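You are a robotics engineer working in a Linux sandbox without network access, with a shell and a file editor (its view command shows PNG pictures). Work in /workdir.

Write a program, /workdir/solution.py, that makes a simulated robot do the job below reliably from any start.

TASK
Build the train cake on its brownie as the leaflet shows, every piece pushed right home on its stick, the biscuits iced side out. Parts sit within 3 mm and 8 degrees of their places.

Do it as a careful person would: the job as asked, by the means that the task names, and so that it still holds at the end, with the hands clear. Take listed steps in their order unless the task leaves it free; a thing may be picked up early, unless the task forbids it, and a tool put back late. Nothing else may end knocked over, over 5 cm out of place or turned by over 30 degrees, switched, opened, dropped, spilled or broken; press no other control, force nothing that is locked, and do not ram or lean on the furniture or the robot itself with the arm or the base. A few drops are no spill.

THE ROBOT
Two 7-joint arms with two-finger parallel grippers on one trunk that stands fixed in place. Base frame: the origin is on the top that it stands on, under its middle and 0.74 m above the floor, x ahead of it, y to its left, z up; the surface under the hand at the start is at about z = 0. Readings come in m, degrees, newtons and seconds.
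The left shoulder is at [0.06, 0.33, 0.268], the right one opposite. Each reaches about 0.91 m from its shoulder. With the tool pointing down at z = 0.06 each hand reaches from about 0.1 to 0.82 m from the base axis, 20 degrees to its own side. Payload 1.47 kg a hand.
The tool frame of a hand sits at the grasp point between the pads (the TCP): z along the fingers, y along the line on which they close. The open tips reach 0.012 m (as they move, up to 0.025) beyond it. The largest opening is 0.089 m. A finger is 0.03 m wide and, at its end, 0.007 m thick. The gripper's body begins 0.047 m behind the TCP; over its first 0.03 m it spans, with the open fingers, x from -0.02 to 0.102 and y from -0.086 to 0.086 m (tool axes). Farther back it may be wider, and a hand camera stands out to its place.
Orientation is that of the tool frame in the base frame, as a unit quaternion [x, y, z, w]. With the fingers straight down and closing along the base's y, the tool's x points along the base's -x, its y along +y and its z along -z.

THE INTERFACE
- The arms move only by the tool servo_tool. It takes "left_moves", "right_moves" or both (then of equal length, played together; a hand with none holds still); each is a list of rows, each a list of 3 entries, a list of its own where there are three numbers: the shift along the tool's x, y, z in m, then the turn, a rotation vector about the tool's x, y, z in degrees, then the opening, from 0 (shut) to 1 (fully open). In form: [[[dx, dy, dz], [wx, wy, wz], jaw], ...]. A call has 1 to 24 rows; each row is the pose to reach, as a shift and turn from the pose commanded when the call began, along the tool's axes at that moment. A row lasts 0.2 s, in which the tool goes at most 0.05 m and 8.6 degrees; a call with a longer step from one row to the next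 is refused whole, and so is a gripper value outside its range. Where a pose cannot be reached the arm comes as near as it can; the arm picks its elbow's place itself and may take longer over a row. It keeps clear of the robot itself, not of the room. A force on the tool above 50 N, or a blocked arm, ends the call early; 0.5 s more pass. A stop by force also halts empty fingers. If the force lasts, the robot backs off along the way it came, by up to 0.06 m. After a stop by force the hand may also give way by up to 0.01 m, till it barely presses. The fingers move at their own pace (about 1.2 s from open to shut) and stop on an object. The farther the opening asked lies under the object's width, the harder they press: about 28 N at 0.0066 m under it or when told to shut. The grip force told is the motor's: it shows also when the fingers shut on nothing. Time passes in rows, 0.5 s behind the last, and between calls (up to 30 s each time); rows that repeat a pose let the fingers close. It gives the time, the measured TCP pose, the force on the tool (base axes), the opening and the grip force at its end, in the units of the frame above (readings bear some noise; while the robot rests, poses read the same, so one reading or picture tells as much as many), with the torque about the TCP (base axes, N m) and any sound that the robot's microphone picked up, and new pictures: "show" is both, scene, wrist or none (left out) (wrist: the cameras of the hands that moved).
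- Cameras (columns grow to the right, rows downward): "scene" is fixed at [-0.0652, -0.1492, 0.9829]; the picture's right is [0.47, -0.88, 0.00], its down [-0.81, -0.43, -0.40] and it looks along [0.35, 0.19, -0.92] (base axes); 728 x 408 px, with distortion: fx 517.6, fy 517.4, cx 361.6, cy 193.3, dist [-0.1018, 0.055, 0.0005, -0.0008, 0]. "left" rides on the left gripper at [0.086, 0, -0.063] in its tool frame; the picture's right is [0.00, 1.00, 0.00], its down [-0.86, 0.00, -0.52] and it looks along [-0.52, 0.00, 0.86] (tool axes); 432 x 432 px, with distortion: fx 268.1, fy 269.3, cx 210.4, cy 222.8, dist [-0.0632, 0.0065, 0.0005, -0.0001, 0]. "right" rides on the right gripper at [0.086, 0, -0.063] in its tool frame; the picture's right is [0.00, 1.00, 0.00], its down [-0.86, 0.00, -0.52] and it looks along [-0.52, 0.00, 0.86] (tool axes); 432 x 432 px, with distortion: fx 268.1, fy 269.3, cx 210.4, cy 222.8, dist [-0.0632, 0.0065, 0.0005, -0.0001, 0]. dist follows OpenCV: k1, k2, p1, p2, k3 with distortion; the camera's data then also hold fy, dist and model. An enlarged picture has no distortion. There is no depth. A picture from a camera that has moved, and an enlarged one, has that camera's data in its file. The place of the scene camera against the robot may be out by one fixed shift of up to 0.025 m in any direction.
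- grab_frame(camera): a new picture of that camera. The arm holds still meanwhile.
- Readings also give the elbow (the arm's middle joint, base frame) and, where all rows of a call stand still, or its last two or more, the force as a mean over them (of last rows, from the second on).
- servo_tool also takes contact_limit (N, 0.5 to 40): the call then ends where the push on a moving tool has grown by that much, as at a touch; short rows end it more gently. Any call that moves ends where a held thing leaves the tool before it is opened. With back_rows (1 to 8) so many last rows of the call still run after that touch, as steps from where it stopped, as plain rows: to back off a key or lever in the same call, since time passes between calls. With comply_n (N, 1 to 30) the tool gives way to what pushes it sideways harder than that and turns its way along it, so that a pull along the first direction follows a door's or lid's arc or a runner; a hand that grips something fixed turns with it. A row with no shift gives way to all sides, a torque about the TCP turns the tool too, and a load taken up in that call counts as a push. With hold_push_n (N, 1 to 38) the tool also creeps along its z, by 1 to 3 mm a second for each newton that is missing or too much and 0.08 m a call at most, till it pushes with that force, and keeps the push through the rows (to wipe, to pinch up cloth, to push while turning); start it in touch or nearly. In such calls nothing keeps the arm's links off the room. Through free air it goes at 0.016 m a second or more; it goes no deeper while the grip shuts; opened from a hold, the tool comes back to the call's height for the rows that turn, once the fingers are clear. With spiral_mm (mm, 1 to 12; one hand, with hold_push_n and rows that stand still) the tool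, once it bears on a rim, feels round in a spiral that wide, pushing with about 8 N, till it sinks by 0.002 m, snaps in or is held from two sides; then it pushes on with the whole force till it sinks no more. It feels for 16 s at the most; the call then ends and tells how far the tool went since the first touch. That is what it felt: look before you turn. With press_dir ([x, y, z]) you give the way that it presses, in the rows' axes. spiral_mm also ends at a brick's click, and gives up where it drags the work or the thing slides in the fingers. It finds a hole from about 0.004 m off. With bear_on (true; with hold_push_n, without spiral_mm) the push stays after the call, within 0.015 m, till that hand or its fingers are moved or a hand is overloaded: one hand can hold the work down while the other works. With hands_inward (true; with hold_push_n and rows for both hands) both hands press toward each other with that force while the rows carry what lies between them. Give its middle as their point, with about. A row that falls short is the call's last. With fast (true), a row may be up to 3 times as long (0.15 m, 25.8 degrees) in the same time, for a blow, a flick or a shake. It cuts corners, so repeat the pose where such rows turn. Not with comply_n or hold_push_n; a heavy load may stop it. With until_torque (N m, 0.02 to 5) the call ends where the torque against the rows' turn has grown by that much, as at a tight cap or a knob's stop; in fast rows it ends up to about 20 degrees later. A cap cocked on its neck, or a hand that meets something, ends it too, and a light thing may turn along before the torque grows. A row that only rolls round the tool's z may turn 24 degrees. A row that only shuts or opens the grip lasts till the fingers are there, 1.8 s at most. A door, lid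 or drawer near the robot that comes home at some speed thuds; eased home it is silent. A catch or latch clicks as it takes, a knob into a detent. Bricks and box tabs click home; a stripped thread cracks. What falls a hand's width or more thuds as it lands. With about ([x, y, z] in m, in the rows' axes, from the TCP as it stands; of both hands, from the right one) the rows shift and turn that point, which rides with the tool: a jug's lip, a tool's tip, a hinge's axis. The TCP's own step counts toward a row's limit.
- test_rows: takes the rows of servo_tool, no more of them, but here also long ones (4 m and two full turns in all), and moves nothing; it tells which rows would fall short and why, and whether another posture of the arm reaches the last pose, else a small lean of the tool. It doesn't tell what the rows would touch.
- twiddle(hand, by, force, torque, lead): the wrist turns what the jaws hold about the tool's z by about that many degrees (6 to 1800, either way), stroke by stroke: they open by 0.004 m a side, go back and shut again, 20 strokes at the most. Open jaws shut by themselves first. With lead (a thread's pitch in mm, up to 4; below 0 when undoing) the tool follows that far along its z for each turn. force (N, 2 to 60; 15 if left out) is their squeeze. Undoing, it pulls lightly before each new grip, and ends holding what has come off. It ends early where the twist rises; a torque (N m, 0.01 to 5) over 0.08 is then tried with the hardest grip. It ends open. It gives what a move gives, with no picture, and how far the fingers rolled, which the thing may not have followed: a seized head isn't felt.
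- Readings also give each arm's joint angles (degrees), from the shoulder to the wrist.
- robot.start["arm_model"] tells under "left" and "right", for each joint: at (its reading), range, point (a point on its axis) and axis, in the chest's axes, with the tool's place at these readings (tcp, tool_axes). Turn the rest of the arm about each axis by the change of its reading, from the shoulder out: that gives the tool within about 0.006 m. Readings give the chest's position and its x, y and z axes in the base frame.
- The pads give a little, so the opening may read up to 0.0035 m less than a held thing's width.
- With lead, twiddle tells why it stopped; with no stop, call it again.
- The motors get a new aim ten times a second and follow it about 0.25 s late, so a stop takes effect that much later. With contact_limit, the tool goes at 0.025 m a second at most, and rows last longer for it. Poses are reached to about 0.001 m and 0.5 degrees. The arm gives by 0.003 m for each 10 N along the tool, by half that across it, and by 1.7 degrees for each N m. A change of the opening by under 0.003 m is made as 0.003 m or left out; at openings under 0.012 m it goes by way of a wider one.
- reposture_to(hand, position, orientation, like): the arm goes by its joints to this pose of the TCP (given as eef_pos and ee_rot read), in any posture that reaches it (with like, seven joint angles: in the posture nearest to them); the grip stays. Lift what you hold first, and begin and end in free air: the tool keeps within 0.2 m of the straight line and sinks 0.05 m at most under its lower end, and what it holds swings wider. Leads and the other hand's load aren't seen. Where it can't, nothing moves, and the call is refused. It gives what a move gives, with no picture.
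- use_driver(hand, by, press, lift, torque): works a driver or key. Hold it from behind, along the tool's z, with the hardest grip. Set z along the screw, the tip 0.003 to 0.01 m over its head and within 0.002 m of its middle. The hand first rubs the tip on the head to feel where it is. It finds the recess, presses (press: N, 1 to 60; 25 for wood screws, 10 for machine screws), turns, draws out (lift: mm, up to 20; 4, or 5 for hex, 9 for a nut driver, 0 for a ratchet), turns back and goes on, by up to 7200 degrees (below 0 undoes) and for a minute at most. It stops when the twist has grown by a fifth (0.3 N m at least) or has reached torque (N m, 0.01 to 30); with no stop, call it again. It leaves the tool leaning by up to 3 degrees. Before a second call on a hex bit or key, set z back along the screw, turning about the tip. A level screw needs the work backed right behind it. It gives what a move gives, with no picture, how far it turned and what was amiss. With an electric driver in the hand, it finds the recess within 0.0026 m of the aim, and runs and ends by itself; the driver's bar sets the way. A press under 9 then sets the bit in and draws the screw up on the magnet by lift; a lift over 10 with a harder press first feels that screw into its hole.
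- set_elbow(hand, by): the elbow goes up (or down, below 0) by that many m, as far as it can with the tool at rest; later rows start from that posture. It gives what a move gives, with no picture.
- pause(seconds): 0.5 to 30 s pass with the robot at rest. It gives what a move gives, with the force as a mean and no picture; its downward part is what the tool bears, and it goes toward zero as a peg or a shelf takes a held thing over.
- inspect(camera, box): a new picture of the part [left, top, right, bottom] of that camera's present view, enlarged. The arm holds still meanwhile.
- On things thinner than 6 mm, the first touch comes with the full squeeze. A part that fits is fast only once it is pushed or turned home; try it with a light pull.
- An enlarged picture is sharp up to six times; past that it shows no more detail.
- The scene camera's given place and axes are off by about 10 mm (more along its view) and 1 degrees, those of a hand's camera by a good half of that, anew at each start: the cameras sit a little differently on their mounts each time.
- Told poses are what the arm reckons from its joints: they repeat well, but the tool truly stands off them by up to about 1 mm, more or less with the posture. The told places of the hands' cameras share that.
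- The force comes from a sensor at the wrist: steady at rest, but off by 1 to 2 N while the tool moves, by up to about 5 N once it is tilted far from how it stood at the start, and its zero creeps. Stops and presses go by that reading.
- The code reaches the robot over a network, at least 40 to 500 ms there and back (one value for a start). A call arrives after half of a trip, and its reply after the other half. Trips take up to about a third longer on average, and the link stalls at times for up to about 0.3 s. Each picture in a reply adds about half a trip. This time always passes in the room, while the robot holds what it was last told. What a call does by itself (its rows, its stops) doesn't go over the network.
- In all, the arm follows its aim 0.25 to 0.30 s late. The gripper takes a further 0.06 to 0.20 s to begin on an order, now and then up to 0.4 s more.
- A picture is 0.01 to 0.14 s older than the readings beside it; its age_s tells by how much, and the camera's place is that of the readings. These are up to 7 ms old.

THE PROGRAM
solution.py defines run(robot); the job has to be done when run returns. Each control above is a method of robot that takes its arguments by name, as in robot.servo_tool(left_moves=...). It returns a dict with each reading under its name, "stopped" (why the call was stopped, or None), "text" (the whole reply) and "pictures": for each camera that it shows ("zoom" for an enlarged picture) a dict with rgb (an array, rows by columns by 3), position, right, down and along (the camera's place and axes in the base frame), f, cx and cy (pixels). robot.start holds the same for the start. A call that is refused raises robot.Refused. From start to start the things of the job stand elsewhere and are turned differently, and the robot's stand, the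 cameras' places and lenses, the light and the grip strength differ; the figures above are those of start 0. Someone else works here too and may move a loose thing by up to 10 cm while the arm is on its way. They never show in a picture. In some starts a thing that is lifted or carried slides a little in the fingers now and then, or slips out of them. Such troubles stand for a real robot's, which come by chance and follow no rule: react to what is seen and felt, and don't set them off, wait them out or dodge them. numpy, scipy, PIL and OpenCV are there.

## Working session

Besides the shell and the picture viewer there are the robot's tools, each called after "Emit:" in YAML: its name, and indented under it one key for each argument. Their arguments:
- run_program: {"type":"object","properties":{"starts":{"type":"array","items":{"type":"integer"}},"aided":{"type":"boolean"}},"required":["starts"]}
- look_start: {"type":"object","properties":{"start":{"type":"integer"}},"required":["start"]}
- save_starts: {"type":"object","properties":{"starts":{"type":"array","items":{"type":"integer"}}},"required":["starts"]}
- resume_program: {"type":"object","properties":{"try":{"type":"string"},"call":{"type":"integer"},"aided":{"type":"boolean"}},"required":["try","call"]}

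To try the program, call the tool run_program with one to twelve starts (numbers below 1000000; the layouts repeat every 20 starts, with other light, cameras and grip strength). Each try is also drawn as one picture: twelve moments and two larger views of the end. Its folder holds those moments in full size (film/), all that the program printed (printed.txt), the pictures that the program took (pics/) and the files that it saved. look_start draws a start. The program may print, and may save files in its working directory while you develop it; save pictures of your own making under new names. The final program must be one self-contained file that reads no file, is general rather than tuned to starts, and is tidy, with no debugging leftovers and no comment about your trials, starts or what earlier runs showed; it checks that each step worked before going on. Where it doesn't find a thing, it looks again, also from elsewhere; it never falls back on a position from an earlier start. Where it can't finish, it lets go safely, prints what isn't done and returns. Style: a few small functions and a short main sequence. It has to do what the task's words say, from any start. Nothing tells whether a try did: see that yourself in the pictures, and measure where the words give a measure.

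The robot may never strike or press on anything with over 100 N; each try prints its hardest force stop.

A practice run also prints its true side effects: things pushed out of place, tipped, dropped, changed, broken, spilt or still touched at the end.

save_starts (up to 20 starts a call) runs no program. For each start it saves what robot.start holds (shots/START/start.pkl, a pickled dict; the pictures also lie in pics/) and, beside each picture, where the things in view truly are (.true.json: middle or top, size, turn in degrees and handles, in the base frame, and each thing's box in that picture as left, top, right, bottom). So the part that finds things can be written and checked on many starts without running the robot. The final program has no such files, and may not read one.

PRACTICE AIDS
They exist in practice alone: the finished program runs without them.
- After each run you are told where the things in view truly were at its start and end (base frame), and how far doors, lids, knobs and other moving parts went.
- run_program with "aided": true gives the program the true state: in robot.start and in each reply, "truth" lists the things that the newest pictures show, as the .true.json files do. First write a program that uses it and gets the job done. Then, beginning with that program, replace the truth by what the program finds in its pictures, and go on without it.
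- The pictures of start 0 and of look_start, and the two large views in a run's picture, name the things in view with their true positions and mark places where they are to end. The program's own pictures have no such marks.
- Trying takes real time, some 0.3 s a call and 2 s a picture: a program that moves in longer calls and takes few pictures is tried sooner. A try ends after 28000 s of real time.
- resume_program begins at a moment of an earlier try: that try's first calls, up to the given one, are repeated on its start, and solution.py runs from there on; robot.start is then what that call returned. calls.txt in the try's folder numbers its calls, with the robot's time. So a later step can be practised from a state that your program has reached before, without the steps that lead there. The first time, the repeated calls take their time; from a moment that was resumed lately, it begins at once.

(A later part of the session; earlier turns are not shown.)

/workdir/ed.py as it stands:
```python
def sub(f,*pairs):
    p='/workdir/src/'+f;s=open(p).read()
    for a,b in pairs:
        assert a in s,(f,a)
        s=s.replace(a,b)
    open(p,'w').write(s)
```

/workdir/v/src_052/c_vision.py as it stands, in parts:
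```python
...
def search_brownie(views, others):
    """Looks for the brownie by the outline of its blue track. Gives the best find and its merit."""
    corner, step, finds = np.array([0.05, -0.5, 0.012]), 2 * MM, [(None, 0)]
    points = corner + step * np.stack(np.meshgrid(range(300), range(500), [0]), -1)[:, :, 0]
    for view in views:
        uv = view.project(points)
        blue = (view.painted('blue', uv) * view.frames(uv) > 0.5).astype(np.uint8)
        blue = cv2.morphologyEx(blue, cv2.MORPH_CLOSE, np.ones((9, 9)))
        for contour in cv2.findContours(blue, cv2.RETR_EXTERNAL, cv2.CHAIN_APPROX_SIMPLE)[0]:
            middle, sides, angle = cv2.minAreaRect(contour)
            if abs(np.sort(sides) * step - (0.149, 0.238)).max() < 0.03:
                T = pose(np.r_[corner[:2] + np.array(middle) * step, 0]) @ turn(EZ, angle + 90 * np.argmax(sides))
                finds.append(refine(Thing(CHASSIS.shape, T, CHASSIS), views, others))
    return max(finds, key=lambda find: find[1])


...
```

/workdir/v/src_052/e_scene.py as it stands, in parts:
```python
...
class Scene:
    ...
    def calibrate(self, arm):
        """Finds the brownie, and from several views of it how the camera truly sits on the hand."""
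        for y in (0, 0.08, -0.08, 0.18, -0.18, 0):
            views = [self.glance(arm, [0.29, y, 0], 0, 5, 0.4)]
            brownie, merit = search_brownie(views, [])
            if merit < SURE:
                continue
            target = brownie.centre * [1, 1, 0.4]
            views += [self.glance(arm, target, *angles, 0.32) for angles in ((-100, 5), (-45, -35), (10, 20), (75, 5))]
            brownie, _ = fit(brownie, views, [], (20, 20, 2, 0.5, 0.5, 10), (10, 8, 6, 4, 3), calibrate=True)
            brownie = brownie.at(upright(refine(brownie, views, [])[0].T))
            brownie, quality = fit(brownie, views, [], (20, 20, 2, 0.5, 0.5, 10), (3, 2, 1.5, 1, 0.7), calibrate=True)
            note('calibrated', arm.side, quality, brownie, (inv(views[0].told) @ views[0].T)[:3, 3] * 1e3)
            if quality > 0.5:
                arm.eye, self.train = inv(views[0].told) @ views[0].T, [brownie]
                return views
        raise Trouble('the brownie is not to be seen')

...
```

```bash
cd /workdir; export OMP_NUM_THREADS=1 OPENBLAS_NUM_THREADS=1; PYTHONPATH=. python - <<'E'
from ed import sub
sub('e_scene.py',("(20, 20, 2, 0.5, 0.5, 10), (10, 8, 6, 4, 3), calibrate=True)","(20, 20, 2, 0.5, 0.5, 10), (36, 30, 24, 18, 14, 10, 8, 6, 4, 3), calibrate=True)"))
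sub('c_vision.py',("(0.149, 0.238)).max() < 0.03:","(0.149, 0.238)).max() < 0.045:"))
E
./build.sh; rm -rf v/src_053; cp -r src v/src_053; df -h /workdir | tail -1
```

```text
/dev/vda        252G   12G   70G  15% /
```

Emit:
run_program:
  starts: [91,102,103,104,105,106,107,108,109,110,111,112]

```text
start 91: the program ran to its end; ended at 1017 s after 659 calls; force stops 0; side effects: none; picture: runs/053_start91/film.png
truly, at the start (base frame, m): brownie chassis middle [0.25, 0.064, 0.069], turned -91.0 degrees; small biscuit wheel middle [0.195, 0.23, 0.037], turned -90.0 degrees; large biscuit wheel middle [0.195, 0.315, 0.043], turned -90.0 degrees; ring sweet middle [0.195, 0.395, 0.035], turned -90.0 degrees; small biscuit wheel middle [0.189, -0.09, 0.037], turned -87.0 degrees; large biscuit wheel middle [0.193, -0.175, 0.043], turned -87.0 degrees; ring sweet middle [0.196, -0.254, 0.035], turned -87.0 degrees; swiss roll boiler middle [0.282, 0.255, 0.033], turned -113.0 degrees; chocolate biscuit middle [0.271, -0.251, 0.04], turned -87.0 degrees; cake cab middle [0.272, -0.078, 0.042], turned 74.0 degrees; chocolate roof middle [0.338, -0.173, 0.019], turned 3.0 degrees; wafer funnel middle [0.411, 0.27, 0.013], turned -95.0 degrees; gumdrop dome middle [0.268, -0.174, 0.028], turned -30.0 degrees; train cake leaflet middle [0.55, 0.072, 0.133], turned -90.0 degrees; first train cake board middle [0.275, 0.315, 0.016], turned -90.0 degrees; second train cake board middle [0.273, -0.171, 0.016], turned -87.0 degrees
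truly, at the end (base frame, m): brownie chassis middle [0.251, 0.065, 0.069], turned -91.0 degrees; small biscuit wheel middle [0.205, 0.109, 0.036], turned 179.0 degrees; large biscuit wheel middle [0.309, 0.107, 0.042], turned 178.0 degrees; ring sweet middle [0.16, 0.088, 0.037], turned 89.0 degrees; small biscuit wheel middle [0.203, 0.023, 0.036], turned -1.0 degrees; large biscuit wheel middle [0.307, 0.021, 0.042], turned -1.0 degrees; ring sweet middle [0.159, 0.046, 0.037], turned -91.0 degrees; swiss roll boiler middle [0.218, 0.066, 0.081], turned -91.0 degrees; chocolate biscuit middle [0.169, 0.067, 0.082], turned -91.0 degrees; cake cab middle [0.311, 0.064, 0.09], turned 89.0 degrees; chocolate roof middle [0.311, 0.063, 0.135], turned -91.0 degrees; wafer funnel middle [0.199, 0.066, 0.117], turned -32.0 degrees; gumdrop dome middle [0.252, 0.065, 0.107], turned 17.0 degrees; first train cake board middle [0.275, 0.315, 0.016], turned -90.0 degrees

start 102: the program ran to its end; ended at 22 s after 19 calls; force stops 0; side effects: none; picture: runs/053_start102/film.png
truly, at the start (base frame, m): brownie chassis middle [0.304, -0.028, 0.069], turned -88.0 degrees; small biscuit wheel middle [0.245, 0.13, 0.037], turned -90.0 degrees; large biscuit wheel middle [0.245, 0.215, 0.043], turned -90.0 degrees; ring sweet middle [0.245, 0.295, 0.035], turned -90.0 degrees; small biscuit wheel middle [0.245, -0.18, 0.037], turned -90.0 degrees; large biscuit wheel middle [0.245, -0.265, 0.043], turned -90.0 degrees; ring sweet middle [0.245, -0.345, 0.035], turned -90.0 degrees; swiss roll boiler middle [0.433, 0.141, 0.033], turned 83.0 degrees; chocolate biscuit middle [0.32, -0.345, 0.04], turned -90.0 degrees; cake cab middle [0.328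, -0.163, 0.042], turned 100.0 degrees; chocolate roof middle [0.424, -0.193, 0.019], turned 36.0 degrees; wafer funnel middle [0.317, 0.319, 0.019], turned -14.0 degrees; gumdrop dome middle [0.302, -0.29, 0.028], turned 112.0 degrees; train cake leaflet middle [0.605, -0.025, 0.133], turned -90.0 degrees; second train cake board middle [0.325, -0.265, 0.016], turned -90.0 degrees; first train cake board middle [0.325, 0.215, 0.016], turned -90.0 degrees
truly, at the end (base frame, m): brownie chassis middle [0.304, -0.028, 0.069], turned -88.0 degrees; small biscuit wheel middle [0.245, 0.13, 0.037], turned -90.0 degrees; large biscuit wheel middle [0.245, 0.215, 0.043], turned -90.0 degrees; ring sweet middle [0.245, 0.295, 0.035], turned -90.0 degrees; small biscuit wheel middle [0.245, -0.18, 0.037], turned -90.0 degrees; large biscuit wheel middle [0.245, -0.265, 0.043], turned -90.0 degrees; ring sweet middle [0.245, -0.345, 0.035], turned -90.0 degrees; swiss roll boiler middle [0.433, 0.141, 0.033], turned 83.0 degrees; chocolate biscuit middle [0.32, -0.345, 0.04], turned -90.0 degrees; cake cab middle [0.328, -0.163, 0.042], turned 100.0 degrees; chocolate roof middle [0.424, -0.193, 0.019], turned 36.0 degrees; wafer funnel middle [0.317, 0.319, 0.019], turned -14.0 degrees; gumdrop dome middle [0.302, -0.29, 0.028], turned 112.0 degrees; second train cake board middle [0.325, -0.265, 0.016], turned -90.0 degrees
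Stopped: the brownie is not to be seen. Not done: front right wheel, rear right wheel, front left wheel, rear left wheel, right buffer, left buffer, boiler, boiler door, cab, roof, dome, funnel.

start 103: the program ran to its end; ended at 1008 s after 676 calls; force stops 0; side effects: none; picture: runs/053_start103/film.png
truly, at the start (base frame, m): brownie chassis middle [0.235, 0.028, 0.069], turned 96.0 degrees; small biscuit wheel middle [0.245, 0.18, 0.037], turned -90.0 degrees; large biscuit wheel middle [0.245, 0.265, 0.043], turned -90.0 degrees; ring sweet middle [0.245, 0.345, 0.035], turned -90.0 degrees; small biscuit wheel middle [0.248, -0.15, 0.037], turned -85.0 degrees; large biscuit wheel middle [0.255, -0.235, 0.043], turned -85.0 degrees; ring sweet middle [0.261, -0.315, 0.035], turned -85.0 degrees; swiss roll boiler middle [0.34, 0.162, 0.033], turned -93.0 degrees; chocolate biscuit middle [0.336, -0.309, 0.04], turned -85.0 degrees; cake cab middle [0.339, -0.116, 0.042], turned 77.0 degrees; chocolate roof middle [0.354, -0.232, 0.019], turned 24.0 degrees; wafer funnel middle [0.295, 0.304, 0.019], turned 40.0 degrees; gumdrop dome middle [0.432, -0.275, 0.028], turned -1.0 degrees; second train cake board middle [0.335, -0.229, 0.016], turned -85.0 degrees; train cake leaflet middle [0.601, 0.039, 0.133], turned -92.0 degrees; first train cake board middle [0.325, 0.265, 0.016], turned -90.0 degrees
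truly, at the end (base frame, m): brownie chassis middle [0.233, 0.029, 0.069], turned 95.0 degrees; small biscuit wheel middle [0.276, 0.076, 0.036], turned -174.0 degrees; large biscuit wheel middle [0.172, 0.067, 0.042], turned -175.0 degrees; ring sweet middle [0.326, 0.016, 0.037], turned -85.0 degrees; small biscuit wheel middle [0.284, -0.011, 0.036], turned 5.0 degrees; large biscuit wheel middle [0.18, -0.02, 0.042], turned 5.0 degrees; ring sweet middle [0.322, 0.058, 0.037], turned -85.0 degrees; swiss roll boiler middle [0.266, 0.032, 0.081], turned 95.0 degrees; chocolate biscuit middle [0.315, 0.036, 0.082], turned 95.0 degrees; cake cab middle [0.173, 0.024, 0.09], turned 95.0 degrees; chocolate roof middle [0.174, 0.023, 0.135], turned 95.0 degrees; wafer funnel middle [0.285, 0.033, 0.117], turned -170.0 degrees; gumdrop dome middle [0.232, 0.029, 0.107], turned -70.0 degrees

start 104: the program ran to its end; ended at 1065 s after 672 calls; force stops 0; side effects: none; picture: runs/053_start104/film.png
truly, at the start (base frame, m): brownie chassis middle [0.304, -0.015, 0.069], turned -89.0 degrees; small biscuit wheel middle [0.251, 0.134, 0.037], turned -74.0 degrees; large biscuit wheel middle [0.227, 0.216, 0.043], turned -74.0 degrees; ring sweet middle [0.205, 0.293, 0.035], turned -74.0 degrees; small biscuit wheel middle [0.24, -0.177, 0.037], turned -91.0 degrees; large biscuit wheel middle [0.239, -0.262, 0.043], turned -91.0 degrees; ring sweet middle [0.238, -0.342, 0.035], turned -91.0 degrees; swiss roll boiler middle [0.403, 0.246, 0.033], turned 10.0 degrees; chocolate biscuit middle [0.313, -0.343, 0.04], turned -91.0 degrees; cake cab middle [0.344, -0.156, 0.042], turned -37.0 degrees; chocolate roof middle [0.414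, -0.277, 0.019], turned 102.0 degrees; wafer funnel middle [0.346, 0.17, 0.019], turned -107.0 degrees; gumdrop dome middle [0.323, -0.29, 0.028], turned 79.0 degrees; train cake leaflet middle [0.587, -0.073, 0.133], turned -92.0 degrees; second train cake board middle [0.319, -0.263, 0.016], turned -91.0 degrees; first train cake board middle [0.304, 0.238, 0.016], turned -74.0 degrees
truly, at the end (base frame, m): brownie chassis middle [0.305, -0.014, 0.069], turned -89.0 degrees; small biscuit wheel middle [0.258, 0.028, 0.036], turned -179.0 degrees; large biscuit wheel middle [0.362, 0.03, 0.042], turned -179.0 degrees; ring sweet middle [0.213, 0.006, 0.037], turned -89.0 degrees; small biscuit wheel middle [0.259, -0.058, 0.036], turned 1.0 degrees; large biscuit wheel middle [0.363, -0.056, 0.042], turned 1.0 degrees; ring sweet middle [0.214, -0.036, 0.037], turned 91.0 degrees; swiss roll boiler middle [0.272, -0.015, 0.081], turned -89.0 degrees; chocolate biscuit middle [0.223, -0.015, 0.082], turned -89.0 degrees; cake cab middle [0.365, -0.013, 0.09], turned 91.0 degrees; chocolate roof middle [0.366, -0.014, 0.135], turned -90.0 degrees; wafer funnel middle [0.254, -0.015, 0.117], turned -47.0 degrees; gumdrop dome middle [0.306, -0.015, 0.107], turned 161.0 degrees

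start 105: the program ran to its end; ended at 1291 s after 668 calls; force stops 0; side effects: none; picture: runs/053_start105/film.png
truly, at the start (base frame, m): brownie chassis middle [0.321, -0.004, 0.069], turned -91.0 degrees; small biscuit wheel middle [0.254, 0.136, 0.037], turned -84.0 degrees; large biscuit wheel middle [0.245, 0.22, 0.043], turned -84.0 degrees; ring sweet middle [0.236, 0.3, 0.035], turned -84.0 degrees; small biscuit wheel middle [0.245, -0.18, 0.037], turned -90.0 degrees; large biscuit wheel middle [0.245, -0.265, 0.043], turned -90.0 degrees; swiss roll boiler middle [0.296, 0.236, 0.033], turned 14.0 degrees; chocolate biscuit middle [0.32, -0.345, 0.04], turned -90.0 degrees; cake cab middle [0.328, -0.184, 0.042], turned 116.0 degrees; chocolate roof middle [0.439, -0.151, 0.019], turned -167.0 degrees; wafer funnel middle [0.351, 0.138, 0.019], turned 66.0 degrees; gumdrop dome middle [0.507, -0.357, 0.011], turned 114.0 degrees; train cake leaflet middle [0.605, -0.025, 0.133], turned -90.0 degrees; first train cake board middle [0.324, 0.229, 0.016], turned -84.0 degrees; second train cake board middle [0.325, -0.265, 0.016], turned -90.0 degrees
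truly, at the end (base frame, m): brownie chassis middle [0.322, -0.004, 0.069], turned -91.0 degrees; small biscuit wheel middle [0.275, 0.039, 0.036], turned 179.0 degrees; large biscuit wheel middle [0.379, 0.038, 0.042], turned 179.0 degrees; ring sweet middle [0.23, 0.018, 0.037], turned -91.0 degrees; small biscuit wheel middle [0.274, -0.047, 0.036], turned -1.0 degrees; large biscuit wheel middle [0.378, -0.048, 0.042], turned -1.0 degrees; ring sweet middle [0.23, -0.024, 0.038], turned 89.0 degrees; swiss roll boiler middle [0.289, -0.004, 0.081], turned -90.0 degrees; chocolate biscuit middle [0.24, -0.004, 0.082], turned -90.0 degrees; cake cab middle [0.382, -0.004, 0.09], turned 90.0 degrees; chocolate roof middle [0.381, -0.005, 0.135], turned 88.0 degrees; wafer funnel middle [0.27, -0.004, 0.117], turned -149.0 degrees; gumdrop dome middle [0.324, -0.005, 0.107], turned -82.0 degrees

start 106: the program ran to its end; ended at 1631 s after 840 calls; force stops 0; side effects: none; picture: runs/053_start106/film.png
truly, at the start (base frame, m): brownie chassis middle [0.253, 0.021, 0.069], turned -88.0 degrees; small biscuit wheel middle [0.194, 0.178, 0.037], turned -94.0 degrees; large biscuit wheel middle [0.2, 0.262, 0.043], turned -94.0 degrees; ring sweet middle [0.206, 0.342, 0.035], turned -94.0 degrees; small biscuit wheel middle [0.195, -0.13, 0.037], turned -90.0 degrees; large biscuit wheel middle [0.195, -0.215, 0.043], turned -90.0 degrees; ring sweet middle [0.195, -0.295, 0.035], turned -90.0 degrees; swiss roll boiler middle [0.382, 0.185, 0.033], turned -155.0 degrees; chocolate biscuit middle [0.27, -0.295, 0.04], turned -90.0 degrees; cake cab middle [0.285, -0.11, 0.042], turned 162.0 degrees; chocolate roof middle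 [0.371, -0.232, 0.019], turned 100.0 degrees; wafer funnel middle [0.409, 0.314, 0.017], turned -123.0 degrees; gumdrop dome middle [0.386, -0.112, 0.028], turned -11.0 degrees; second train cake board middle [0.275, -0.215, 0.016], turned -90.0 degrees; train cake leaflet middle [0.547, 0.033, 0.133], turned -90.0 degrees; first train cake board middle [0.28, 0.257, 0.016], turned -94.0 degrees
truly, at the end (base frame, m): brownie chassis middle [0.265, 0.021, 0.069], turned -89.0 degrees; small biscuit wheel middle [0.217, 0.063, 0.036], turned -179.0 degrees; large biscuit wheel middle [0.321, 0.065, 0.042], turned -179.0 degrees; ring sweet middle [0.173, 0.04, 0.038], turned 91.0 degrees; small biscuit wheel middle [0.219, -0.023, 0.036], turned 1.0 degrees; large biscuit wheel middle [0.323, -0.021, 0.042], turned 1.0 degrees; ring sweet middle [0.174, -0.002, 0.037], turned -89.0 degrees; swiss roll boiler middle [0.232, 0.02, 0.081], turned -89.0 degrees; chocolate biscuit middle [0.183, 0.019, 0.082], turned -89.0 degrees; cake cab middle [0.325, 0.022, 0.09], turned -89.0 degrees; chocolate roof middle [0.324, 0.021, 0.135], turned 91.0 degrees; wafer funnel middle [0.213, 0.019, 0.117], turned -180.0 degrees; gumdrop dome middle [0.266, 0.02, 0.107], turned -134.0 degrees

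start 107: the program ran to its end; ended at 532 s after 311 calls; force stops 0; side effects: none; picture: runs/053_start107/film.png
truly, at the start (base frame, m): brownie chassis middle [0.318, 0.064, 0.069], turned -91.0 degrees; small biscuit wheel middle [0.231, 0.234, 0.037], turned -92.0 degrees; large biscuit wheel middle [0.233, 0.319, 0.043], turned -92.0 degrees; ring sweet middle [0.236, 0.399, 0.035], turned -92.0 degrees; small biscuit wheel middle [0.247, -0.098, 0.037], turned -90.0 degrees; large biscuit wheel middle [0.248, -0.183, 0.043], turned -90.0 degrees; ring sweet middle [0.248, -0.263, 0.035], turned -90.0 degrees; swiss roll boiler middle [0.389, 0.266, 0.033], turned -22.0 degrees; chocolate biscuit middle [0.323, -0.262, 0.04], turned -90.0 degrees; cake cab middle [0.313, -0.186, 0.042], turned -59.0 degrees; chocolate roof middle [0.311, -0.072, 0.019], turned 97.0 degrees; wafer funnel middle [0.469, 0.454, 0.03], turned 165.0 degrees; gumdrop dome middle [0.424, -0.225, 0.028], turned 129.0 degrees; train cake leaflet middle [0.593, 0.092, 0.133], turned -88.0 degrees; second train cake board middle [0.328, -0.182, 0.016], turned -90.0 degrees; first train cake board middle [0.313, 0.317, 0.016], turned -92.0 degrees
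truly, at the end (base frame, m): brownie chassis middle [0.318, 0.064, 0.069], turned -91.0 degrees; small biscuit wheel middle [0.272, 0.108, 0.036], turned 179.0 degrees; large biscuit wheel middle [0.233, 0.319, 0.043], turned -92.0 degrees; ring sweet middle [0.236, 0.399, 0.035], turned -92.0 degrees; small biscuit wheel middle [0.247, -0.098, 0.037], turned -90.0 degrees; large biscuit wheel middle [0.248, -0.183, 0.043], turned -90.0 degrees; ring sweet middle [0.248, -0.263, 0.035], turned -90.0 degrees; swiss roll boiler middle [0.389, 0.266, 0.033], turned -22.0 degrees; chocolate biscuit middle [0.323, -0.262, 0.04], turned -90.0 degrees; cake cab middle [0.313, -0.186, 0.042], turned -59.0 degrees; chocolate roof middle [0.311, -0.072, 0.019], turned 97.0 degrees; wafer funnel middle [0.469, 0.454, 0.03], turned 165.0 degrees; gumdrop dome middle [0.424, -0.225, 0.028], turned 129.0 degrees
Stopped: the rear right wheel could not be put on. Not done: rear right wheel, front left wheel, rear left wheel, right buffer, left buffer, boiler, boiler door, cab, roof, dome, funnel.

start 108: the program ran to its end; ended at 1529 s after 999 calls; force stops 0; side effects: none; picture: runs/053_start108/film.png
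truly, at the start (base frame, m): brownie chassis middle [0.256, -0.084, 0.069], turned -91.0 degrees; small biscuit wheel middle [0.186, 0.076, 0.037], turned -87.0 degrees; large biscuit wheel middle [0.181, 0.16, 0.043], turned -87.0 degrees; ring sweet middle [0.176, 0.24, 0.035], turned -87.0 degrees; small biscuit wheel middle [0.208, -0.234, 0.037], turned -94.0 degrees; large biscuit wheel middle [0.202, -0.319, 0.043], turned -94.0 degrees; ring sweet middle [0.197, -0.399, 0.035], turned -94.0 degrees; swiss roll boiler middle [0.311, 0.065, 0.033], turned 85.0 degrees; chocolate biscuit middle [0.272, -0.404, 0.04], turned -94.0 degrees; cake cab middle [0.303, -0.229, 0.042], turned -119.0 degrees; chocolate roof middle [0.347, -0.334, 0.019], turned -4.0 degrees; wafer funnel middle [0.294, 0.213, 0.019], turned 97.0 degrees; gumdrop dome middle [0.351, -0.415, 0.032], turned -94.0 degrees; train cake leaflet middle [0.534, -0.082, 0.133], turned -91.0 degrees; second train cake board middle [0.282, -0.325, 0.016], turned -94.0 degrees; first train cake board middle [0.261, 0.165, 0.016], turned -87.0 degrees
truly, at the end (base frame, m): brownie chassis middle [0.258, -0.083, 0.069], turned -91.0 degrees; small biscuit wheel middle [0.211, -0.039, 0.036], turned 179.0 degrees; large biscuit wheel middle [0.315, -0.04, 0.042], turned 179.0 degrees; ring sweet middle [0.167, -0.061, 0.037], turned 89.0 degrees; small biscuit wheel middle [0.21, -0.125, 0.036], turned -1.0 degrees; large biscuit wheel middle [0.314, -0.127, 0.042], turned -1.0 degrees; ring sweet middle [0.166, -0.103, 0.037], turned 89.0 degrees; swiss roll boiler middle [0.225, -0.082, 0.081], turned -91.0 degrees; chocolate biscuit middle [0.177, -0.081, 0.082], turned -91.0 degrees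; cake cab middle [0.318, -0.083, 0.09], turned -91.0 degrees; chocolate roof middle [0.316, -0.085, 0.135], turned 90.0 degrees; wafer funnel middle [0.294, 0.213, 0.019], turned 97.0 degrees; gumdrop dome middle [0.351, -0.415, 0.032], turned -94.0 degrees; second train cake board middle [0.282, -0.325, 0.016], turned -94.0 degrees
Stopped: the roof could not be put on. Not done: roof, dome, funnel.

start 109: the program ran to its end; ended at 23 s after 19 calls; force stops 0; side effects: none; picture: runs/053_start109/film.png
truly, at the start (base frame, m): brownie chassis middle [0.26, 0.014, 0.069], turned -96.0 degrees; small biscuit wheel middle [0.194, 0.178, 0.037], turned -97.0 degrees; large biscuit wheel middle [0.204, 0.263, 0.043], turned -97.0 degrees; ring sweet middle [0.213, 0.342, 0.035], turned -97.0 degrees; small biscuit wheel middle [0.203, -0.137, 0.037], turned -96.0 degrees; large biscuit wheel middle [0.194, -0.222, 0.043], turned -96.0 degrees; ring sweet middle [0.185, -0.301, 0.035], turned -96.0 degrees; swiss roll boiler middle [0.371, 0.189, 0.033], turned 21.0 degrees; chocolate biscuit middle [0.26, -0.309, 0.04], turned -96.0 degrees; cake cab middle [0.259, -0.137, 0.042], turned 77.0 degrees; chocolate roof middle [0.381, -0.257, 0.019], turned -93.0 degrees; wafer funnel middle [0.302, 0.345, 0.019], turned -53.0 degrees; gumdrop dome middle [0.36, -0.135, 0.028], turned -9.0 degrees; train cake leaflet middle [0.539, 0.0, 0.133], turned -90.0 degrees; second train cake board middle [0.273, -0.23, 0.016], turned -96.0 degrees; first train cake board middle [0.283, 0.253, 0.016], turned -97.0 degrees
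truly, at the end (base frame, m): brownie chassis middle [0.26, 0.014, 0.069], turned -96.0 degrees; small biscuit wheel middle [0.194, 0.178, 0.037], turned -97.0 degrees; large biscuit wheel middle [0.204, 0.263, 0.043], turned -97.0 degrees; ring sweet middle [0.213, 0.342, 0.035], turned -97.0 degrees; small biscuit wheel middle [0.203, -0.137, 0.037], turned -96.0 degrees; large biscuit wheel middle [0.194, -0.222, 0.043], turned -96.0 degrees; ring sweet middle [0.185, -0.301, 0.035], turned -96.0 degrees; swiss roll boiler middle [0.371, 0.189, 0.033], turned 21.0 degrees; chocolate biscuit middle [0.26, -0.309, 0.04], turned -96.0 degrees; cake cab middle [0.259, -0.137, 0.042], turned 77.0 degrees; chocolate roof middle [0.381, -0.257, 0.019], turned -93.0 degrees; wafer funnel middle [0.302, 0.345, 0.019], turned -53.0 degrees; gumdrop dome middle [0.36, -0.135, 0.028], turned -9.0 degrees; second train cake board middle [0.273, -0.23, 0.016], turned -96.0 degrees
Stopped: the brownie is not to be seen. Not done: front right wheel, rear right wheel, front left wheel, rear left wheel, right buffer, left buffer, boiler, boiler door, cab, roof, dome, funnel.

start 110: the program ran to its end; ended at 967 s after 667 calls; force stops 0; side effects: none; picture: runs/053_start110/film.png
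truly, at the start (base frame, m): brownie chassis middle [0.32, -0.087, 0.069], turned -92.0 degrees; small biscuit wheel middle [0.255, 0.083, 0.037], turned -95.0 degrees; large biscuit wheel middle [0.262, 0.168, 0.043], turned -95.0 degrees; ring sweet middle [0.268, 0.248, 0.035], turned -95.0 degrees; small biscuit wheel middle [0.23, -0.243, 0.037], turned -87.0 degrees; large biscuit wheel middle [0.235, -0.328, 0.043], turned -87.0 degrees; swiss roll boiler middle [0.38, 0.131, 0.033], turned 71.0 degrees; chocolate biscuit middle [0.314, -0.404, 0.04], turned -87.0 degrees; cake cab middle [0.345, -0.246, 0.042], turned 42.0 degrees; chocolate roof middle [0.38, -0.325, 0.019], turned 3.0 degrees; wafer funnel middle [0.415, 0.209, 0.019], turned -85.0 degrees; gumdrop dome middle [0.311, -0.341, 0.028], turned 125.0 degrees; train cake leaflet middle [0.587, -0.113, 0.133], turned -88.0 degrees; second train cake board middle [0.315, -0.323, 0.016], turned -87.0 degrees; first train cake board middle [0.342, 0.162, 0.016], turned -95.0 degrees
truly, at the end (base frame, m): brownie chassis middle [0.323, -0.086, 0.069], turned -92.0 degrees; small biscuit wheel middle [0.277, -0.041, 0.036], turned 178.0 degrees; large biscuit wheel middle [0.381, -0.045, 0.042], turned 178.0 degrees; ring sweet middle [0.232, -0.062, 0.038], turned -92.0 degrees; small biscuit wheel middle [0.274, -0.128, 0.036], turned -2.0 degrees; large biscuit wheel middle [0.378, -0.131, 0.042], turned -2.0 degrees; ring sweet middle [0.23, -0.104, 0.038], turned 88.0 degrees; swiss roll boiler middle [0.289, -0.085, 0.081], turned -93.0 degrees; chocolate biscuit middle [0.241, -0.082, 0.082], turned -93.0 degrees; cake cab middle [0.382, -0.088, 0.09], turned 88.0 degrees; chocolate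 roof middle [0.383, -0.088, 0.135], turned 88.0 degrees; wafer funnel middle [0.27, -0.084, 0.117], turned 78.0 degrees; gumdrop dome middle [0.324, -0.087, 0.107], turned -143.0 degrees; second train cake board middle [0.315, -0.323, 0.016], turned -87.0 degrees

start 111: the program ran to its end; ended at 1114 s after 668 calls; force stops 0; side effects: none; picture: runs/053_start111/film.png
truly, at the start (base frame, m): brownie chassis middle [0.25, 0.064, 0.069], turned -91.0 degrees; small biscuit wheel middle [0.195, 0.23, 0.037], turned -90.0 degrees; large biscuit wheel middle [0.195, 0.315, 0.043], turned -90.0 degrees; ring sweet middle [0.195, 0.395, 0.035], turned -90.0 degrees; small biscuit wheel middle [0.189, -0.09, 0.037], turned -87.0 degrees; large biscuit wheel middle [0.193, -0.175, 0.043], turned -87.0 degrees; ring sweet middle [0.196, -0.255, 0.035], turned -87.0 degrees; swiss roll boiler middle [0.282, 0.255, 0.033], turned -113.0 degrees; chocolate biscuit middle [0.271, -0.251, 0.04], turned -87.0 degrees; cake cab middle [0.272, -0.078, 0.042], turned 74.0 degrees; chocolate roof middle [0.338, -0.173, 0.019], turned 3.0 degrees; wafer funnel middle [0.411, 0.27, 0.013], turned -95.0 degrees; gumdrop dome middle [0.268, -0.174, 0.028], turned -30.0 degrees; train cake leaflet middle [0.55, 0.072, 0.133], turned -90.0 degrees; second train cake board middle [0.272, -0.171, 0.016], turned -87.0 degrees; first train cake board middle [0.275, 0.315, 0.016], turned -90.0 degrees
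truly, at the end (base frame, m): brownie chassis middle [0.252, 0.065, 0.069], turned -91.0 degrees; small biscuit wheel middle [0.206, 0.109, 0.036], turned 179.0 degrees; large biscuit wheel middle [0.31, 0.107, 0.042], turned 179.0 degrees; ring sweet middle [0.161, 0.088, 0.037], turned 89.0 degrees; small biscuit wheel middle [0.204, 0.023, 0.036], turned -1.0 degrees; large biscuit wheel middle [0.308, 0.021, 0.042], turned -1.0 degrees; ring sweet middle [0.16, 0.046, 0.037], turned -91.0 degrees; swiss roll boiler middle [0.219, 0.066, 0.081], turned -92.0 degrees; chocolate biscuit middle [0.17, 0.068, 0.082], turned -92.0 degrees; cake cab middle [0.312, 0.065, 0.09], turned 89.0 degrees; chocolate roof middle [0.312, 0.064, 0.135], turned -91.0 degrees; wafer funnel middle [0.2, 0.068, 0.117], turned -39.0 degrees; gumdrop dome middle [0.253, 0.065, 0.107], turned -162.0 degrees; first train cake board middle [0.275, 0.315, 0.016], turned -90.0 degrees

start 112: the program ran to its end; ended at 1007 s after 664 calls; force stops 0; side effects: none; picture: runs/053_start112/film.png
truly, at the start (base frame, m): brownie chassis middle [0.275, -0.077, 0.069], turned -102.0 degrees; large biscuit wheel middle [0.195, 0.165, 0.043], turned -90.0 degrees; ring sweet middle [0.195, 0.245, 0.035], turned -90.0 degrees; small biscuit wheel middle [0.197, -0.245, 0.037], turned -91.0 degrees; large biscuit wheel middle [0.196, -0.33, 0.043], turned -91.0 degrees; ring sweet middle [0.195, -0.41, 0.035], turned -91.0 degrees; swiss roll boiler middle [0.378, 0.09, 0.033], turned 98.0 degrees; chocolate biscuit middle [0.27, -0.411, 0.04], turned -91.0 degrees; cake cab middle [0.337, -0.252, 0.042], turned -91.0 degrees; chocolate roof middle [0.381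, -0.349, 0.019], turned -3.0 degrees; gumdrop dome middle [0.27, -0.255, 0.028], turned 173.0 degrees; train cake leaflet middle [0.555, -0.075, 0.133], turned -90.0 degrees; second train cake board middle [0.276, -0.331, 0.016], turned -91.0 degrees; first train cake board middle [0.275, 0.165, 0.016], turned -90.0 degrees
truly, at the end (base frame, m): brownie chassis middle [0.276, -0.077, 0.069], turned -101.0 degrees; small biscuit wheel middle [0.239, -0.025, 0.036], turned 169.0 degrees; large biscuit wheel middle [0.341, -0.046, 0.042], turned 169.0 degrees; ring sweet middle [0.191, -0.038, 0.037], turned -101.0 degrees; small biscuit wheel middle [0.222, -0.11, 0.036], turned -11.0 degrees; large biscuit wheel middle [0.324, -0.13, 0.042], turned -11.0 degrees; ring sweet middle [0.182, -0.079, 0.037], turned 79.0 degrees; swiss roll boiler middle [0.244, -0.07, 0.081], turned -101.0 degrees; chocolate biscuit middle [0.196, -0.06, 0.082], turned -101.0 degrees; cake cab middle [0.335, -0.089, 0.09], turned -101.0 degrees; chocolate roof middle [0.335, -0.089, 0.135], turned 79.0 degrees; wafer funnel middle [0.225, -0.067, 0.117], turned -149.0 degrees; gumdrop dome middle [0.277, -0.077, 0.107], turned 26.0 degrees; second train cake board middle [0.276, -0.331, 0.016], turned -91.0 degrees
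```

```bash
cd /workdir; for n in 102 109; do cat runs/053_start$n/log.txt; done; cut -c1-200 runs/053_start107/log.txt | head -120
```

```text
threads 1 1
threads 1 1
threads 1 1
  12       flips 0.73 0.57 0.53
  30 calibrated left 0.73 @[317.0 63.9 68.3] [6.1 0.3 -4.6]
  51       flips 0.74 0.58 0.54
  68 calibrated right 0.79 @[318.0 63.9 68.4] [-5.3 0.5 7.9]
  97       flips 0.53 0.00
 108 leaflet 0.53 @[523.0 -36.3 45.2]
 126 found boiler 0.64 @[388.0 265.2 31.8]
 127     evidence 0 1.00 0.44
 146 found cab 0.61 @[312.0 -186.8 41.4]
 196 found large wheel 0.63 @[247.3 -182.7 43.6]
 196     evidence 0 1.00 0.95
 200 board 0.43 @[326.7 -182.5 16.0]
 242 found large wheel 0.60 @[232.3 318.9 44.2]
 243     evidence 0 1.00 1.00
 247 board 0.49 @[311.9 316.0 16.0]
 280 found roof 0.64 @[311.0 -72.4 19.0]
 329       flips 0.34 0.00
 338       flips 0.60 0.00
 340 found funnel 0.60 @[468.3 453.1 29.6]
 376 found chocolate biscuit 0.64 @[322.2 -262.1 40.0]
 376     evidence 0 1.00 0.94
 420 found small wheel 0.60 @[229.7 234.1 38.4]
 420     evidence 0 1.00 0.99
 467       flips 0.32 0.16 0.77
 467 found small wheel 0.59 @[247.0 -97.9 37.3]
 467     evidence 0 1.00 0.99
 490 found gumdrop 0.61 @[422.3 -225.4 27.9]
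 507 found ring sweet 0.54 @[235.1 398.5 35.6]
 523 found ring sweet 0.54 @[247.3 -263.2 35.1]
 523 ===== front right wheel 58.90 102.70
 555       flips 0.62 0.43 0.85
 555   recheck small wheel 0.62 @[229.5 234.0 35.7] d<[-0.2 -0.2 -2.6] [-0.1 -0.8 -1.8]>
 555     evidence 0.99 1.00 1.20
 555   confirm brownie 0.62 @[317.4 62.7 68.6] d<[-1.1 -1.2 0.2] [-0.0 0.4 -0.3]>
 555   confirm boiler 0.63 @[387.4 266.1 32.1] d<[-0.6 0.9 0.4] [0.8 -0.3 -0.0]>
 555   confirm large wheel 0.73 @[232.8 318.2 42.5] d<[0.5 -0.7 -1.7] [-0.0 -0.3 0.1]>
 555   confirm small wheel 0.63 @[229.4 232.6 36.1] d<[-0.1 -1.4 0.3] [0.0 0.5 1.7]>
 555   confirm ring sweet 0.38 @[234.4 398.3 35.3] d<[-0.7 -0.1 -0.3] [-0.0 -0.5 -1.0]>
 557 plan left 2.52 grasp 1.51 strain [0.4 0.1] crowd [0.1 0.5] checks 86 <[220.0 230.5 51.4] az -4 lean 15 to -96> <[271.9 116.8 52.3] az -91 lean 0 to 89>
 562   confirm small wheel 0.88 @[229.2 233.8 36.2] d<[-0.3 -0.1 0.5] [0.0 0.5 2.2]>
 564   confirm small wheel 0.92 @[229.6 233.4 36.5] d<[0.1 -0.6 0.8] [0.0 0.5 2.2]>
     (d001)
 576   grip 37.90 43.7/21.9 43.7/21.9 43.7/21.4 43.7/21.7
 580   in hand 0.90 1 @[9.2 0.6 16.4] d<[0.0 0.6 -0.2] [0.0 0.4 0.2]> 21.40
     (d002)
 581     evidence 1.20 1.00 1.35
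 582 plan left 0.61 grasp 0 strain [0.1] crowd [0.5] checks 4 <[272.3 116.7 52.5] az -91 lean 0 to -175>
 589   confirm brownie 0.84 @[316.4 63.6 67.9] d<[-1.8 -0.1 -0.5] [0.2 0.2 -0.2]>
 593   in hand 0.88 2 @[9.2 0.7 17.3] d<[0.0 0.1 0.9] [-0.0 0.4 -0.1]> 22.10
     (d003)
 594   base 0.92 @[316.8 63.1 67.9] d<[-1.2 -0.6 -0.5] [0.1 -0.0 -0.2]> [92.3]
     (d004)
 599   in hand 0.89 1 @[9.2 0.8 17.3] d<[0.0 0.0 0.0] [-0.0 0.7 -0.2]> 21.40
     (d005)
 600   base 0.90 @[316.9 63.5 67.1] d<[-0.0 0.5 -0.8] [0.1 0.1 0.0]> [90.0]
     (d006)
 604     out 18.30 push 0.09 side [-0.3 0.0 0.1] g 21.60 [0.5 0.4 -0.5]
 606     out 15.30 push 0.10 side [-0.1 0.0 0.3] g 21.80 [-0.2 -0.4 0.5]
 608     out 12.30 push 0.00 side [0.1 -0.0 -0.0] g 21.40 [0.2 -0.7 -0.0]
 610     out 9.30 push 0.21 side [0.4 -0.0 -0.0] g 21.80 [-0.1 0.0 -0.1]
 612     out 3.00 push -0.00 side [-0.1 0.0 0.5] g 21.70 [-0.0 -0.2 -0.1]
 614     out 1.50 push 0.10 side [-0.0 0.0 -0.1] g 21.90 [-0.2 0.0 -0.5]
 616     out 0.00 push 3.21 side [0.4 -0.0 0.9] g 21.60 [0.4 0.8 -0.3]
 616   felt to 0.00
 620   base 0.93 @[316.8 63.8 67.7] d<[-0.2 0.1 0.5] [-0.1 0.1 0.2]> [92.5]
     (d007)
 621   seated front right wheel 0.96 1 <[0.1 -0.1 0.0] [-0.1 -0.3 0.0]>
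     (d008)
 621 ===== rear right wheel 205.30 137.00
 636       flips 0.57 0.42 0.93
 636       flips 0.57 0.42 0.93
 637       flips 0.54 0.42 0.93
 637   recheck large wheel 0.57 @[231.7 313.4 37.6] d<[-0.7 -5.5 -6.6] [-0.0 -1.0 0.9]>
 637     evidence 1.00 1.00 1.28
 638   confirm brownie 0.69 @[317.1 62.6 68.6] d<[-0.1 -0.0 1.0] [0.9 0.3 -0.4]>
 638   confirm boiler 0.71 @[388.5 265.0 31.9] d<[0.5 -0.2 0.1] [0.4 0.1 0.6]>
 638   confirm large wheel 0.49 @[231.4 313.6 37.8] d<[-0.3 0.1 0.1] [0.0 0.4 0.7]>
 638   confirm ring sweet 0.50 @[236.0 398.7 35.4] d<[0.9 0.3 -0.2] [-0.1 1.4 -1.3]>
 645 plan left 8.41 grasp 2.77 strain [1.5 1.9] crowd [0.4 1.9] checks 744 <[219.8 306.6 50.1] az -2 lean 30 to -92> <[381.8 117.4 53.8] az -91 lean 30 to -1>
 649   confirm large wheel 0.81 @[231.3 319.5 40.5] d<[-0.4 6.1 2.8] [0.0 0.2 -0.4]>
     (d009)
 649 TROUBLE the large wheel has been moved
 662       flips 0.56 0.43 0.94
 663       flips 0.53 0.38 0.94
 664       flips 0.55 0.38 0.94
 664   recheck large wheel 0.56 @[231.7 312.9 36.8] d<[0.1 -0.5 -0.8] [-0.0 -0.3 -0.1]>
 664     evidence 1.28 1.00 1.29
 664   confirm brownie 0.68 @[317.1 62.5 68.8] d<[-0.0 -0.9 1.1] [0.3 0.3 -0.4]>
 664   confirm boiler 0.71 @[388.5 265.2 32.1] d<[0.4 0.0 0.4] [0.6 -0.1 0.8]>
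 664   confirm large wheel 0.48 @[231.4 312.9 37.0] d<[-0.4 0.0 0.2] [0.0 0.5 0.7]>
 664   confirm ring sweet 0.38 @[236.2 396.2 35.8] d<[1.1 -2.2 0.2] [-0.0 0.6 -0.9]>
 672 plan left 8.36 grasp 2.77 strain [1.5 1.9] crowd [0.3 1.9] checks 733 <[219.8 306.0 49.2] az -2 lean 30 to -92> <[381.8 117.4 53.8] az -91 lean 30 to -1>
 676   confirm large wheel 0.86 @[230.8 319.9 39.9] d<[-0.9 7.0 3.1] [0.0 0.5 -0.4]>
     (d010)
 676 TROUBLE the large wheel has been moved
 690       flips 0.55 0.43 0.94
 690       flips 0.54 0.38 0.94
 691       flips 0.54 0.43 0.94
 691   recheck large wheel 0.55 @[231.7 313.0 36.6] d<[-0.0 0.1 -0.2] [0.0 0.1 0.1]>
 691     evidence 1.29 1.00 1.29
 691   confirm brownie 0.71 @[317.3 63.0 68.6] d<[0.1 0.3 1.0] [0.8 0.4 -0.5]>
 691   confirm boiler 0.71 @[388.5 265.6 32.1] d<[0.4 0.4 0.4] [0.6 -0.1 0.8]>
 691   confirm large wheel 0.47 @[231.4 313.0 36.8] d<[-0.3 -0.1 0.2] [0.0 0.2 0.4]>
 691   confirm ring sweet 0.53 @[236.5 398.6 35.5] d<[1.4 0.2 -0.1] [-0.0 0.2 -0.6]>
 698 plan left 8.41 grasp 2.77 strain [1.5 1.9] crowd [0.4 1.9] checks 743 <[219.8 306.2 49.0] az -2 lean 30 to -92> <[381.8 117.4 53.8] az -91 lean 30 to -1>
 702   confirm large wheel 0.85 @[230.8 320.2 39.7] d<[-0.9 7.2 3.1] [0.0 0.4 -0.5]>
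     (d011)
 702 TROUBLE the large wheel has been moved
 715       flips 0.54 0.44 0.93
 715       flips 0.56 0.41 0.94
 716       flips 0.55 0.43 0.93
 716   recheck large wheel 0.56 @[231.8 315.0 39.0] d<[0.1 2.0 2.4] [-30.0 1.5 0.2]>
 716     evidence 1.29 1.00 1.29
 716   confirm brownie 0.69 @[317.0 63.1 68.9] d<[-0.1 -0.3 1.3] [0.3 0.3 -0.4]>
 717   confirm boiler 0.71 @[388.3 265.6 32.2] d<[0.2 0.4 0.4] [0.7 0.0 0.8]>
 717   confirm large wheel 0.50 @[231.6 315.0 39.2] d<[-0.2 0.0 0.2] [-0.0 -0.4 0.0]>
 717   confirm ring sweet 0.53 @[236.4 398.9 35.4] d<[1.3 0.4 -0.2] [-0.0 0.2 -1.1]>
 724 plan left 8.47 grasp 2.77 strain [1.5 1.9] crowd [0.5 1.9] checks 760 <[220.1 308.1 51.5] az -1 lean 30 to -91> <[381.8 117.4 53.8] az -91 lean 30 to -1>
 728   confirm large wheel 0.83 @[231.3 319.4 41.4] d<[-0.5 4.5 2.4] [-0.0 -0.1 -0.5]>
```

```bash
cd /workdir; python - <<'E'
import cv2,numpy as np,glob
ims=[]
for n in (102,109):
    fs=sorted(glob.glob(f'runs/053_start{n}/pics/*left.png'))[1:4]
    ims+=[cv2.imread(f) for f in fs]
cv2.imwrite('v/m.jpg',np.vstack([np.hstack(ims[:3]),np.hstack(ims[3:6])]))
E
```

```text
(no output)
```

View /workdir/v/m.jpg

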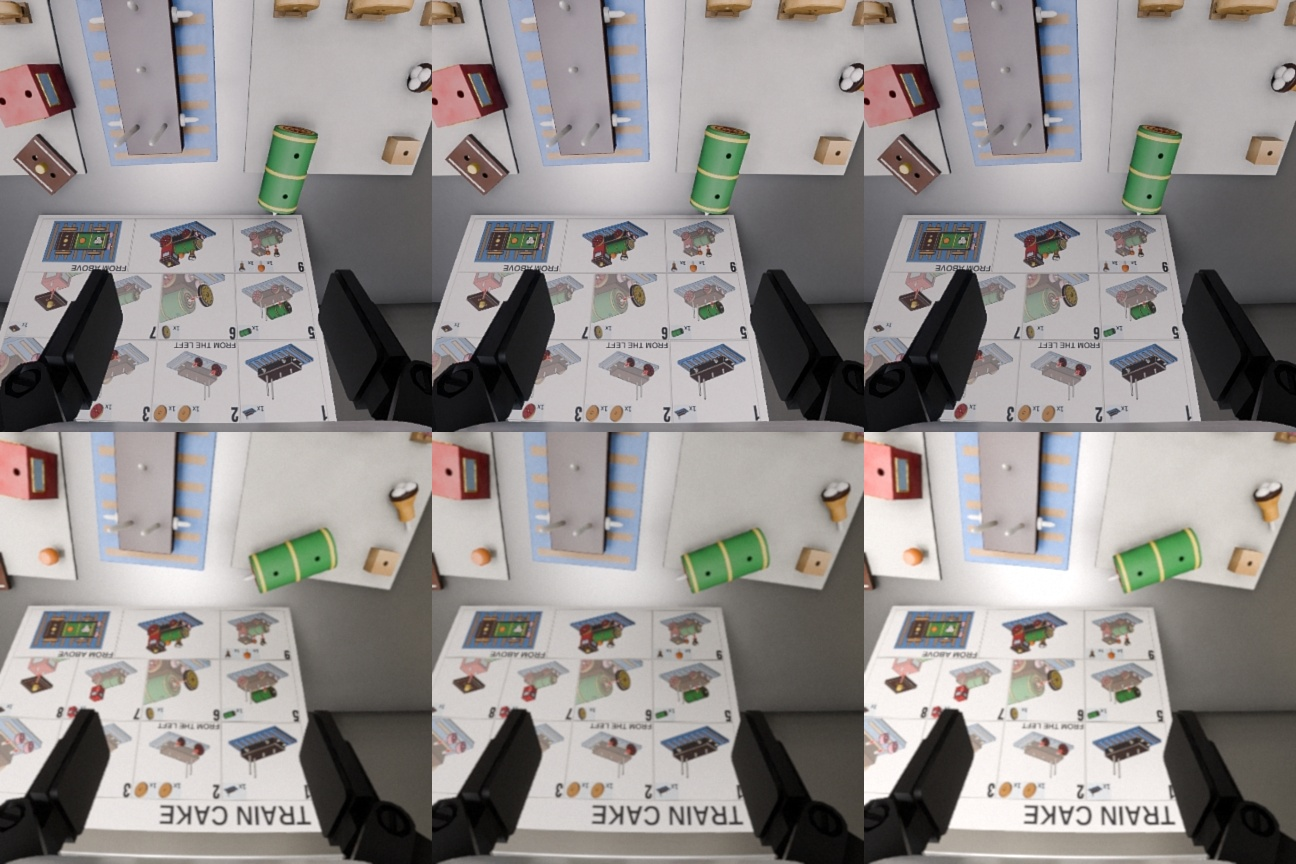

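```bash
cd /workdir; cut -c1-400 runs/053_start102/calls.txt | head -30; cut -c1-400 runs/053_start109/calls.txt | head -8; cat runs/053_start102/pics/000_left.json; echo; cat runs/053_start109/pics/000_left.json; ls runs/053_start102 runs/053_start102/pics
```

```text
1 2.7 s servo_tool
2 2.8 s grab_frame
3 4.1 s servo_tool
4 4.2 s grab_frame
5 5.4 s servo_tool
6 5.6 s grab_frame
7 6.8 s servo_tool
8 6.9 s grab_frame
9 8.1 s servo_tool
10 8.3 s grab_frame
11 9.5 s servo_tool
12 9.6 s grab_frame
13 9.9 s test_rows
14 11.2 s servo_tool
15 11.3 s test_rows
16 12.7 s servo_tool
17 18.2 s servo_tool
18 21.3 s servo_tool
19 22.4 s servo_tool
1 2.5 s servo_tool
2 2.7 s grab_frame
3 3.9 s servo_tool
4 4.1 s grab_frame
5 5.3 s servo_tool
6 5.5 s grab_frame
7 6.7 s servo_tool
8 6.8 s grab_frame
{"position": [0.302, 0.0464, 0.3656], "right": [-0.0006, 1.0, -0.0014], "down": [0.8556, 0.0012, 0.5176], "along": [0.5176, -0.0008, -0.8556], "f": 268.1, "cx": 210.4, "cy": 222.8, "fy": 269.3, "dist": [-0.0632, 0.0065, 0.0005, -0.0001, 0], "model": "radial", "age_s": 0.037}
{"position": [0.2949, 0.0866, 0.3974], "right": [0.0011, 1.0, -0.0002], "down": [0.8576, -0.0009, 0.5144], "along": [0.5144, -0.0007, -0.8576], "f": 268.1, "cx": 210.4, "cy": 222.8, "fy": 269.3, "dist": [-0.0632, 0.0065, 0.0005, -0.0001, 0], "model": "radial", "age_s": 0.023}runs/053_start102:
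calls.txt
film
film.png
log.txt
pics
printed.txt
solution.py

runs/053_start102/pics:
000_left.json
000_left.png
000_right.json
000_right.png
000_scene.json
000_scene.png
002_left.json
002_left.png
004_left.json
004_left.png
007_left.json
007_left.png
009_left.json
009_left.png
011_left.json
011_left.png
013_left.json
013_left.png
```

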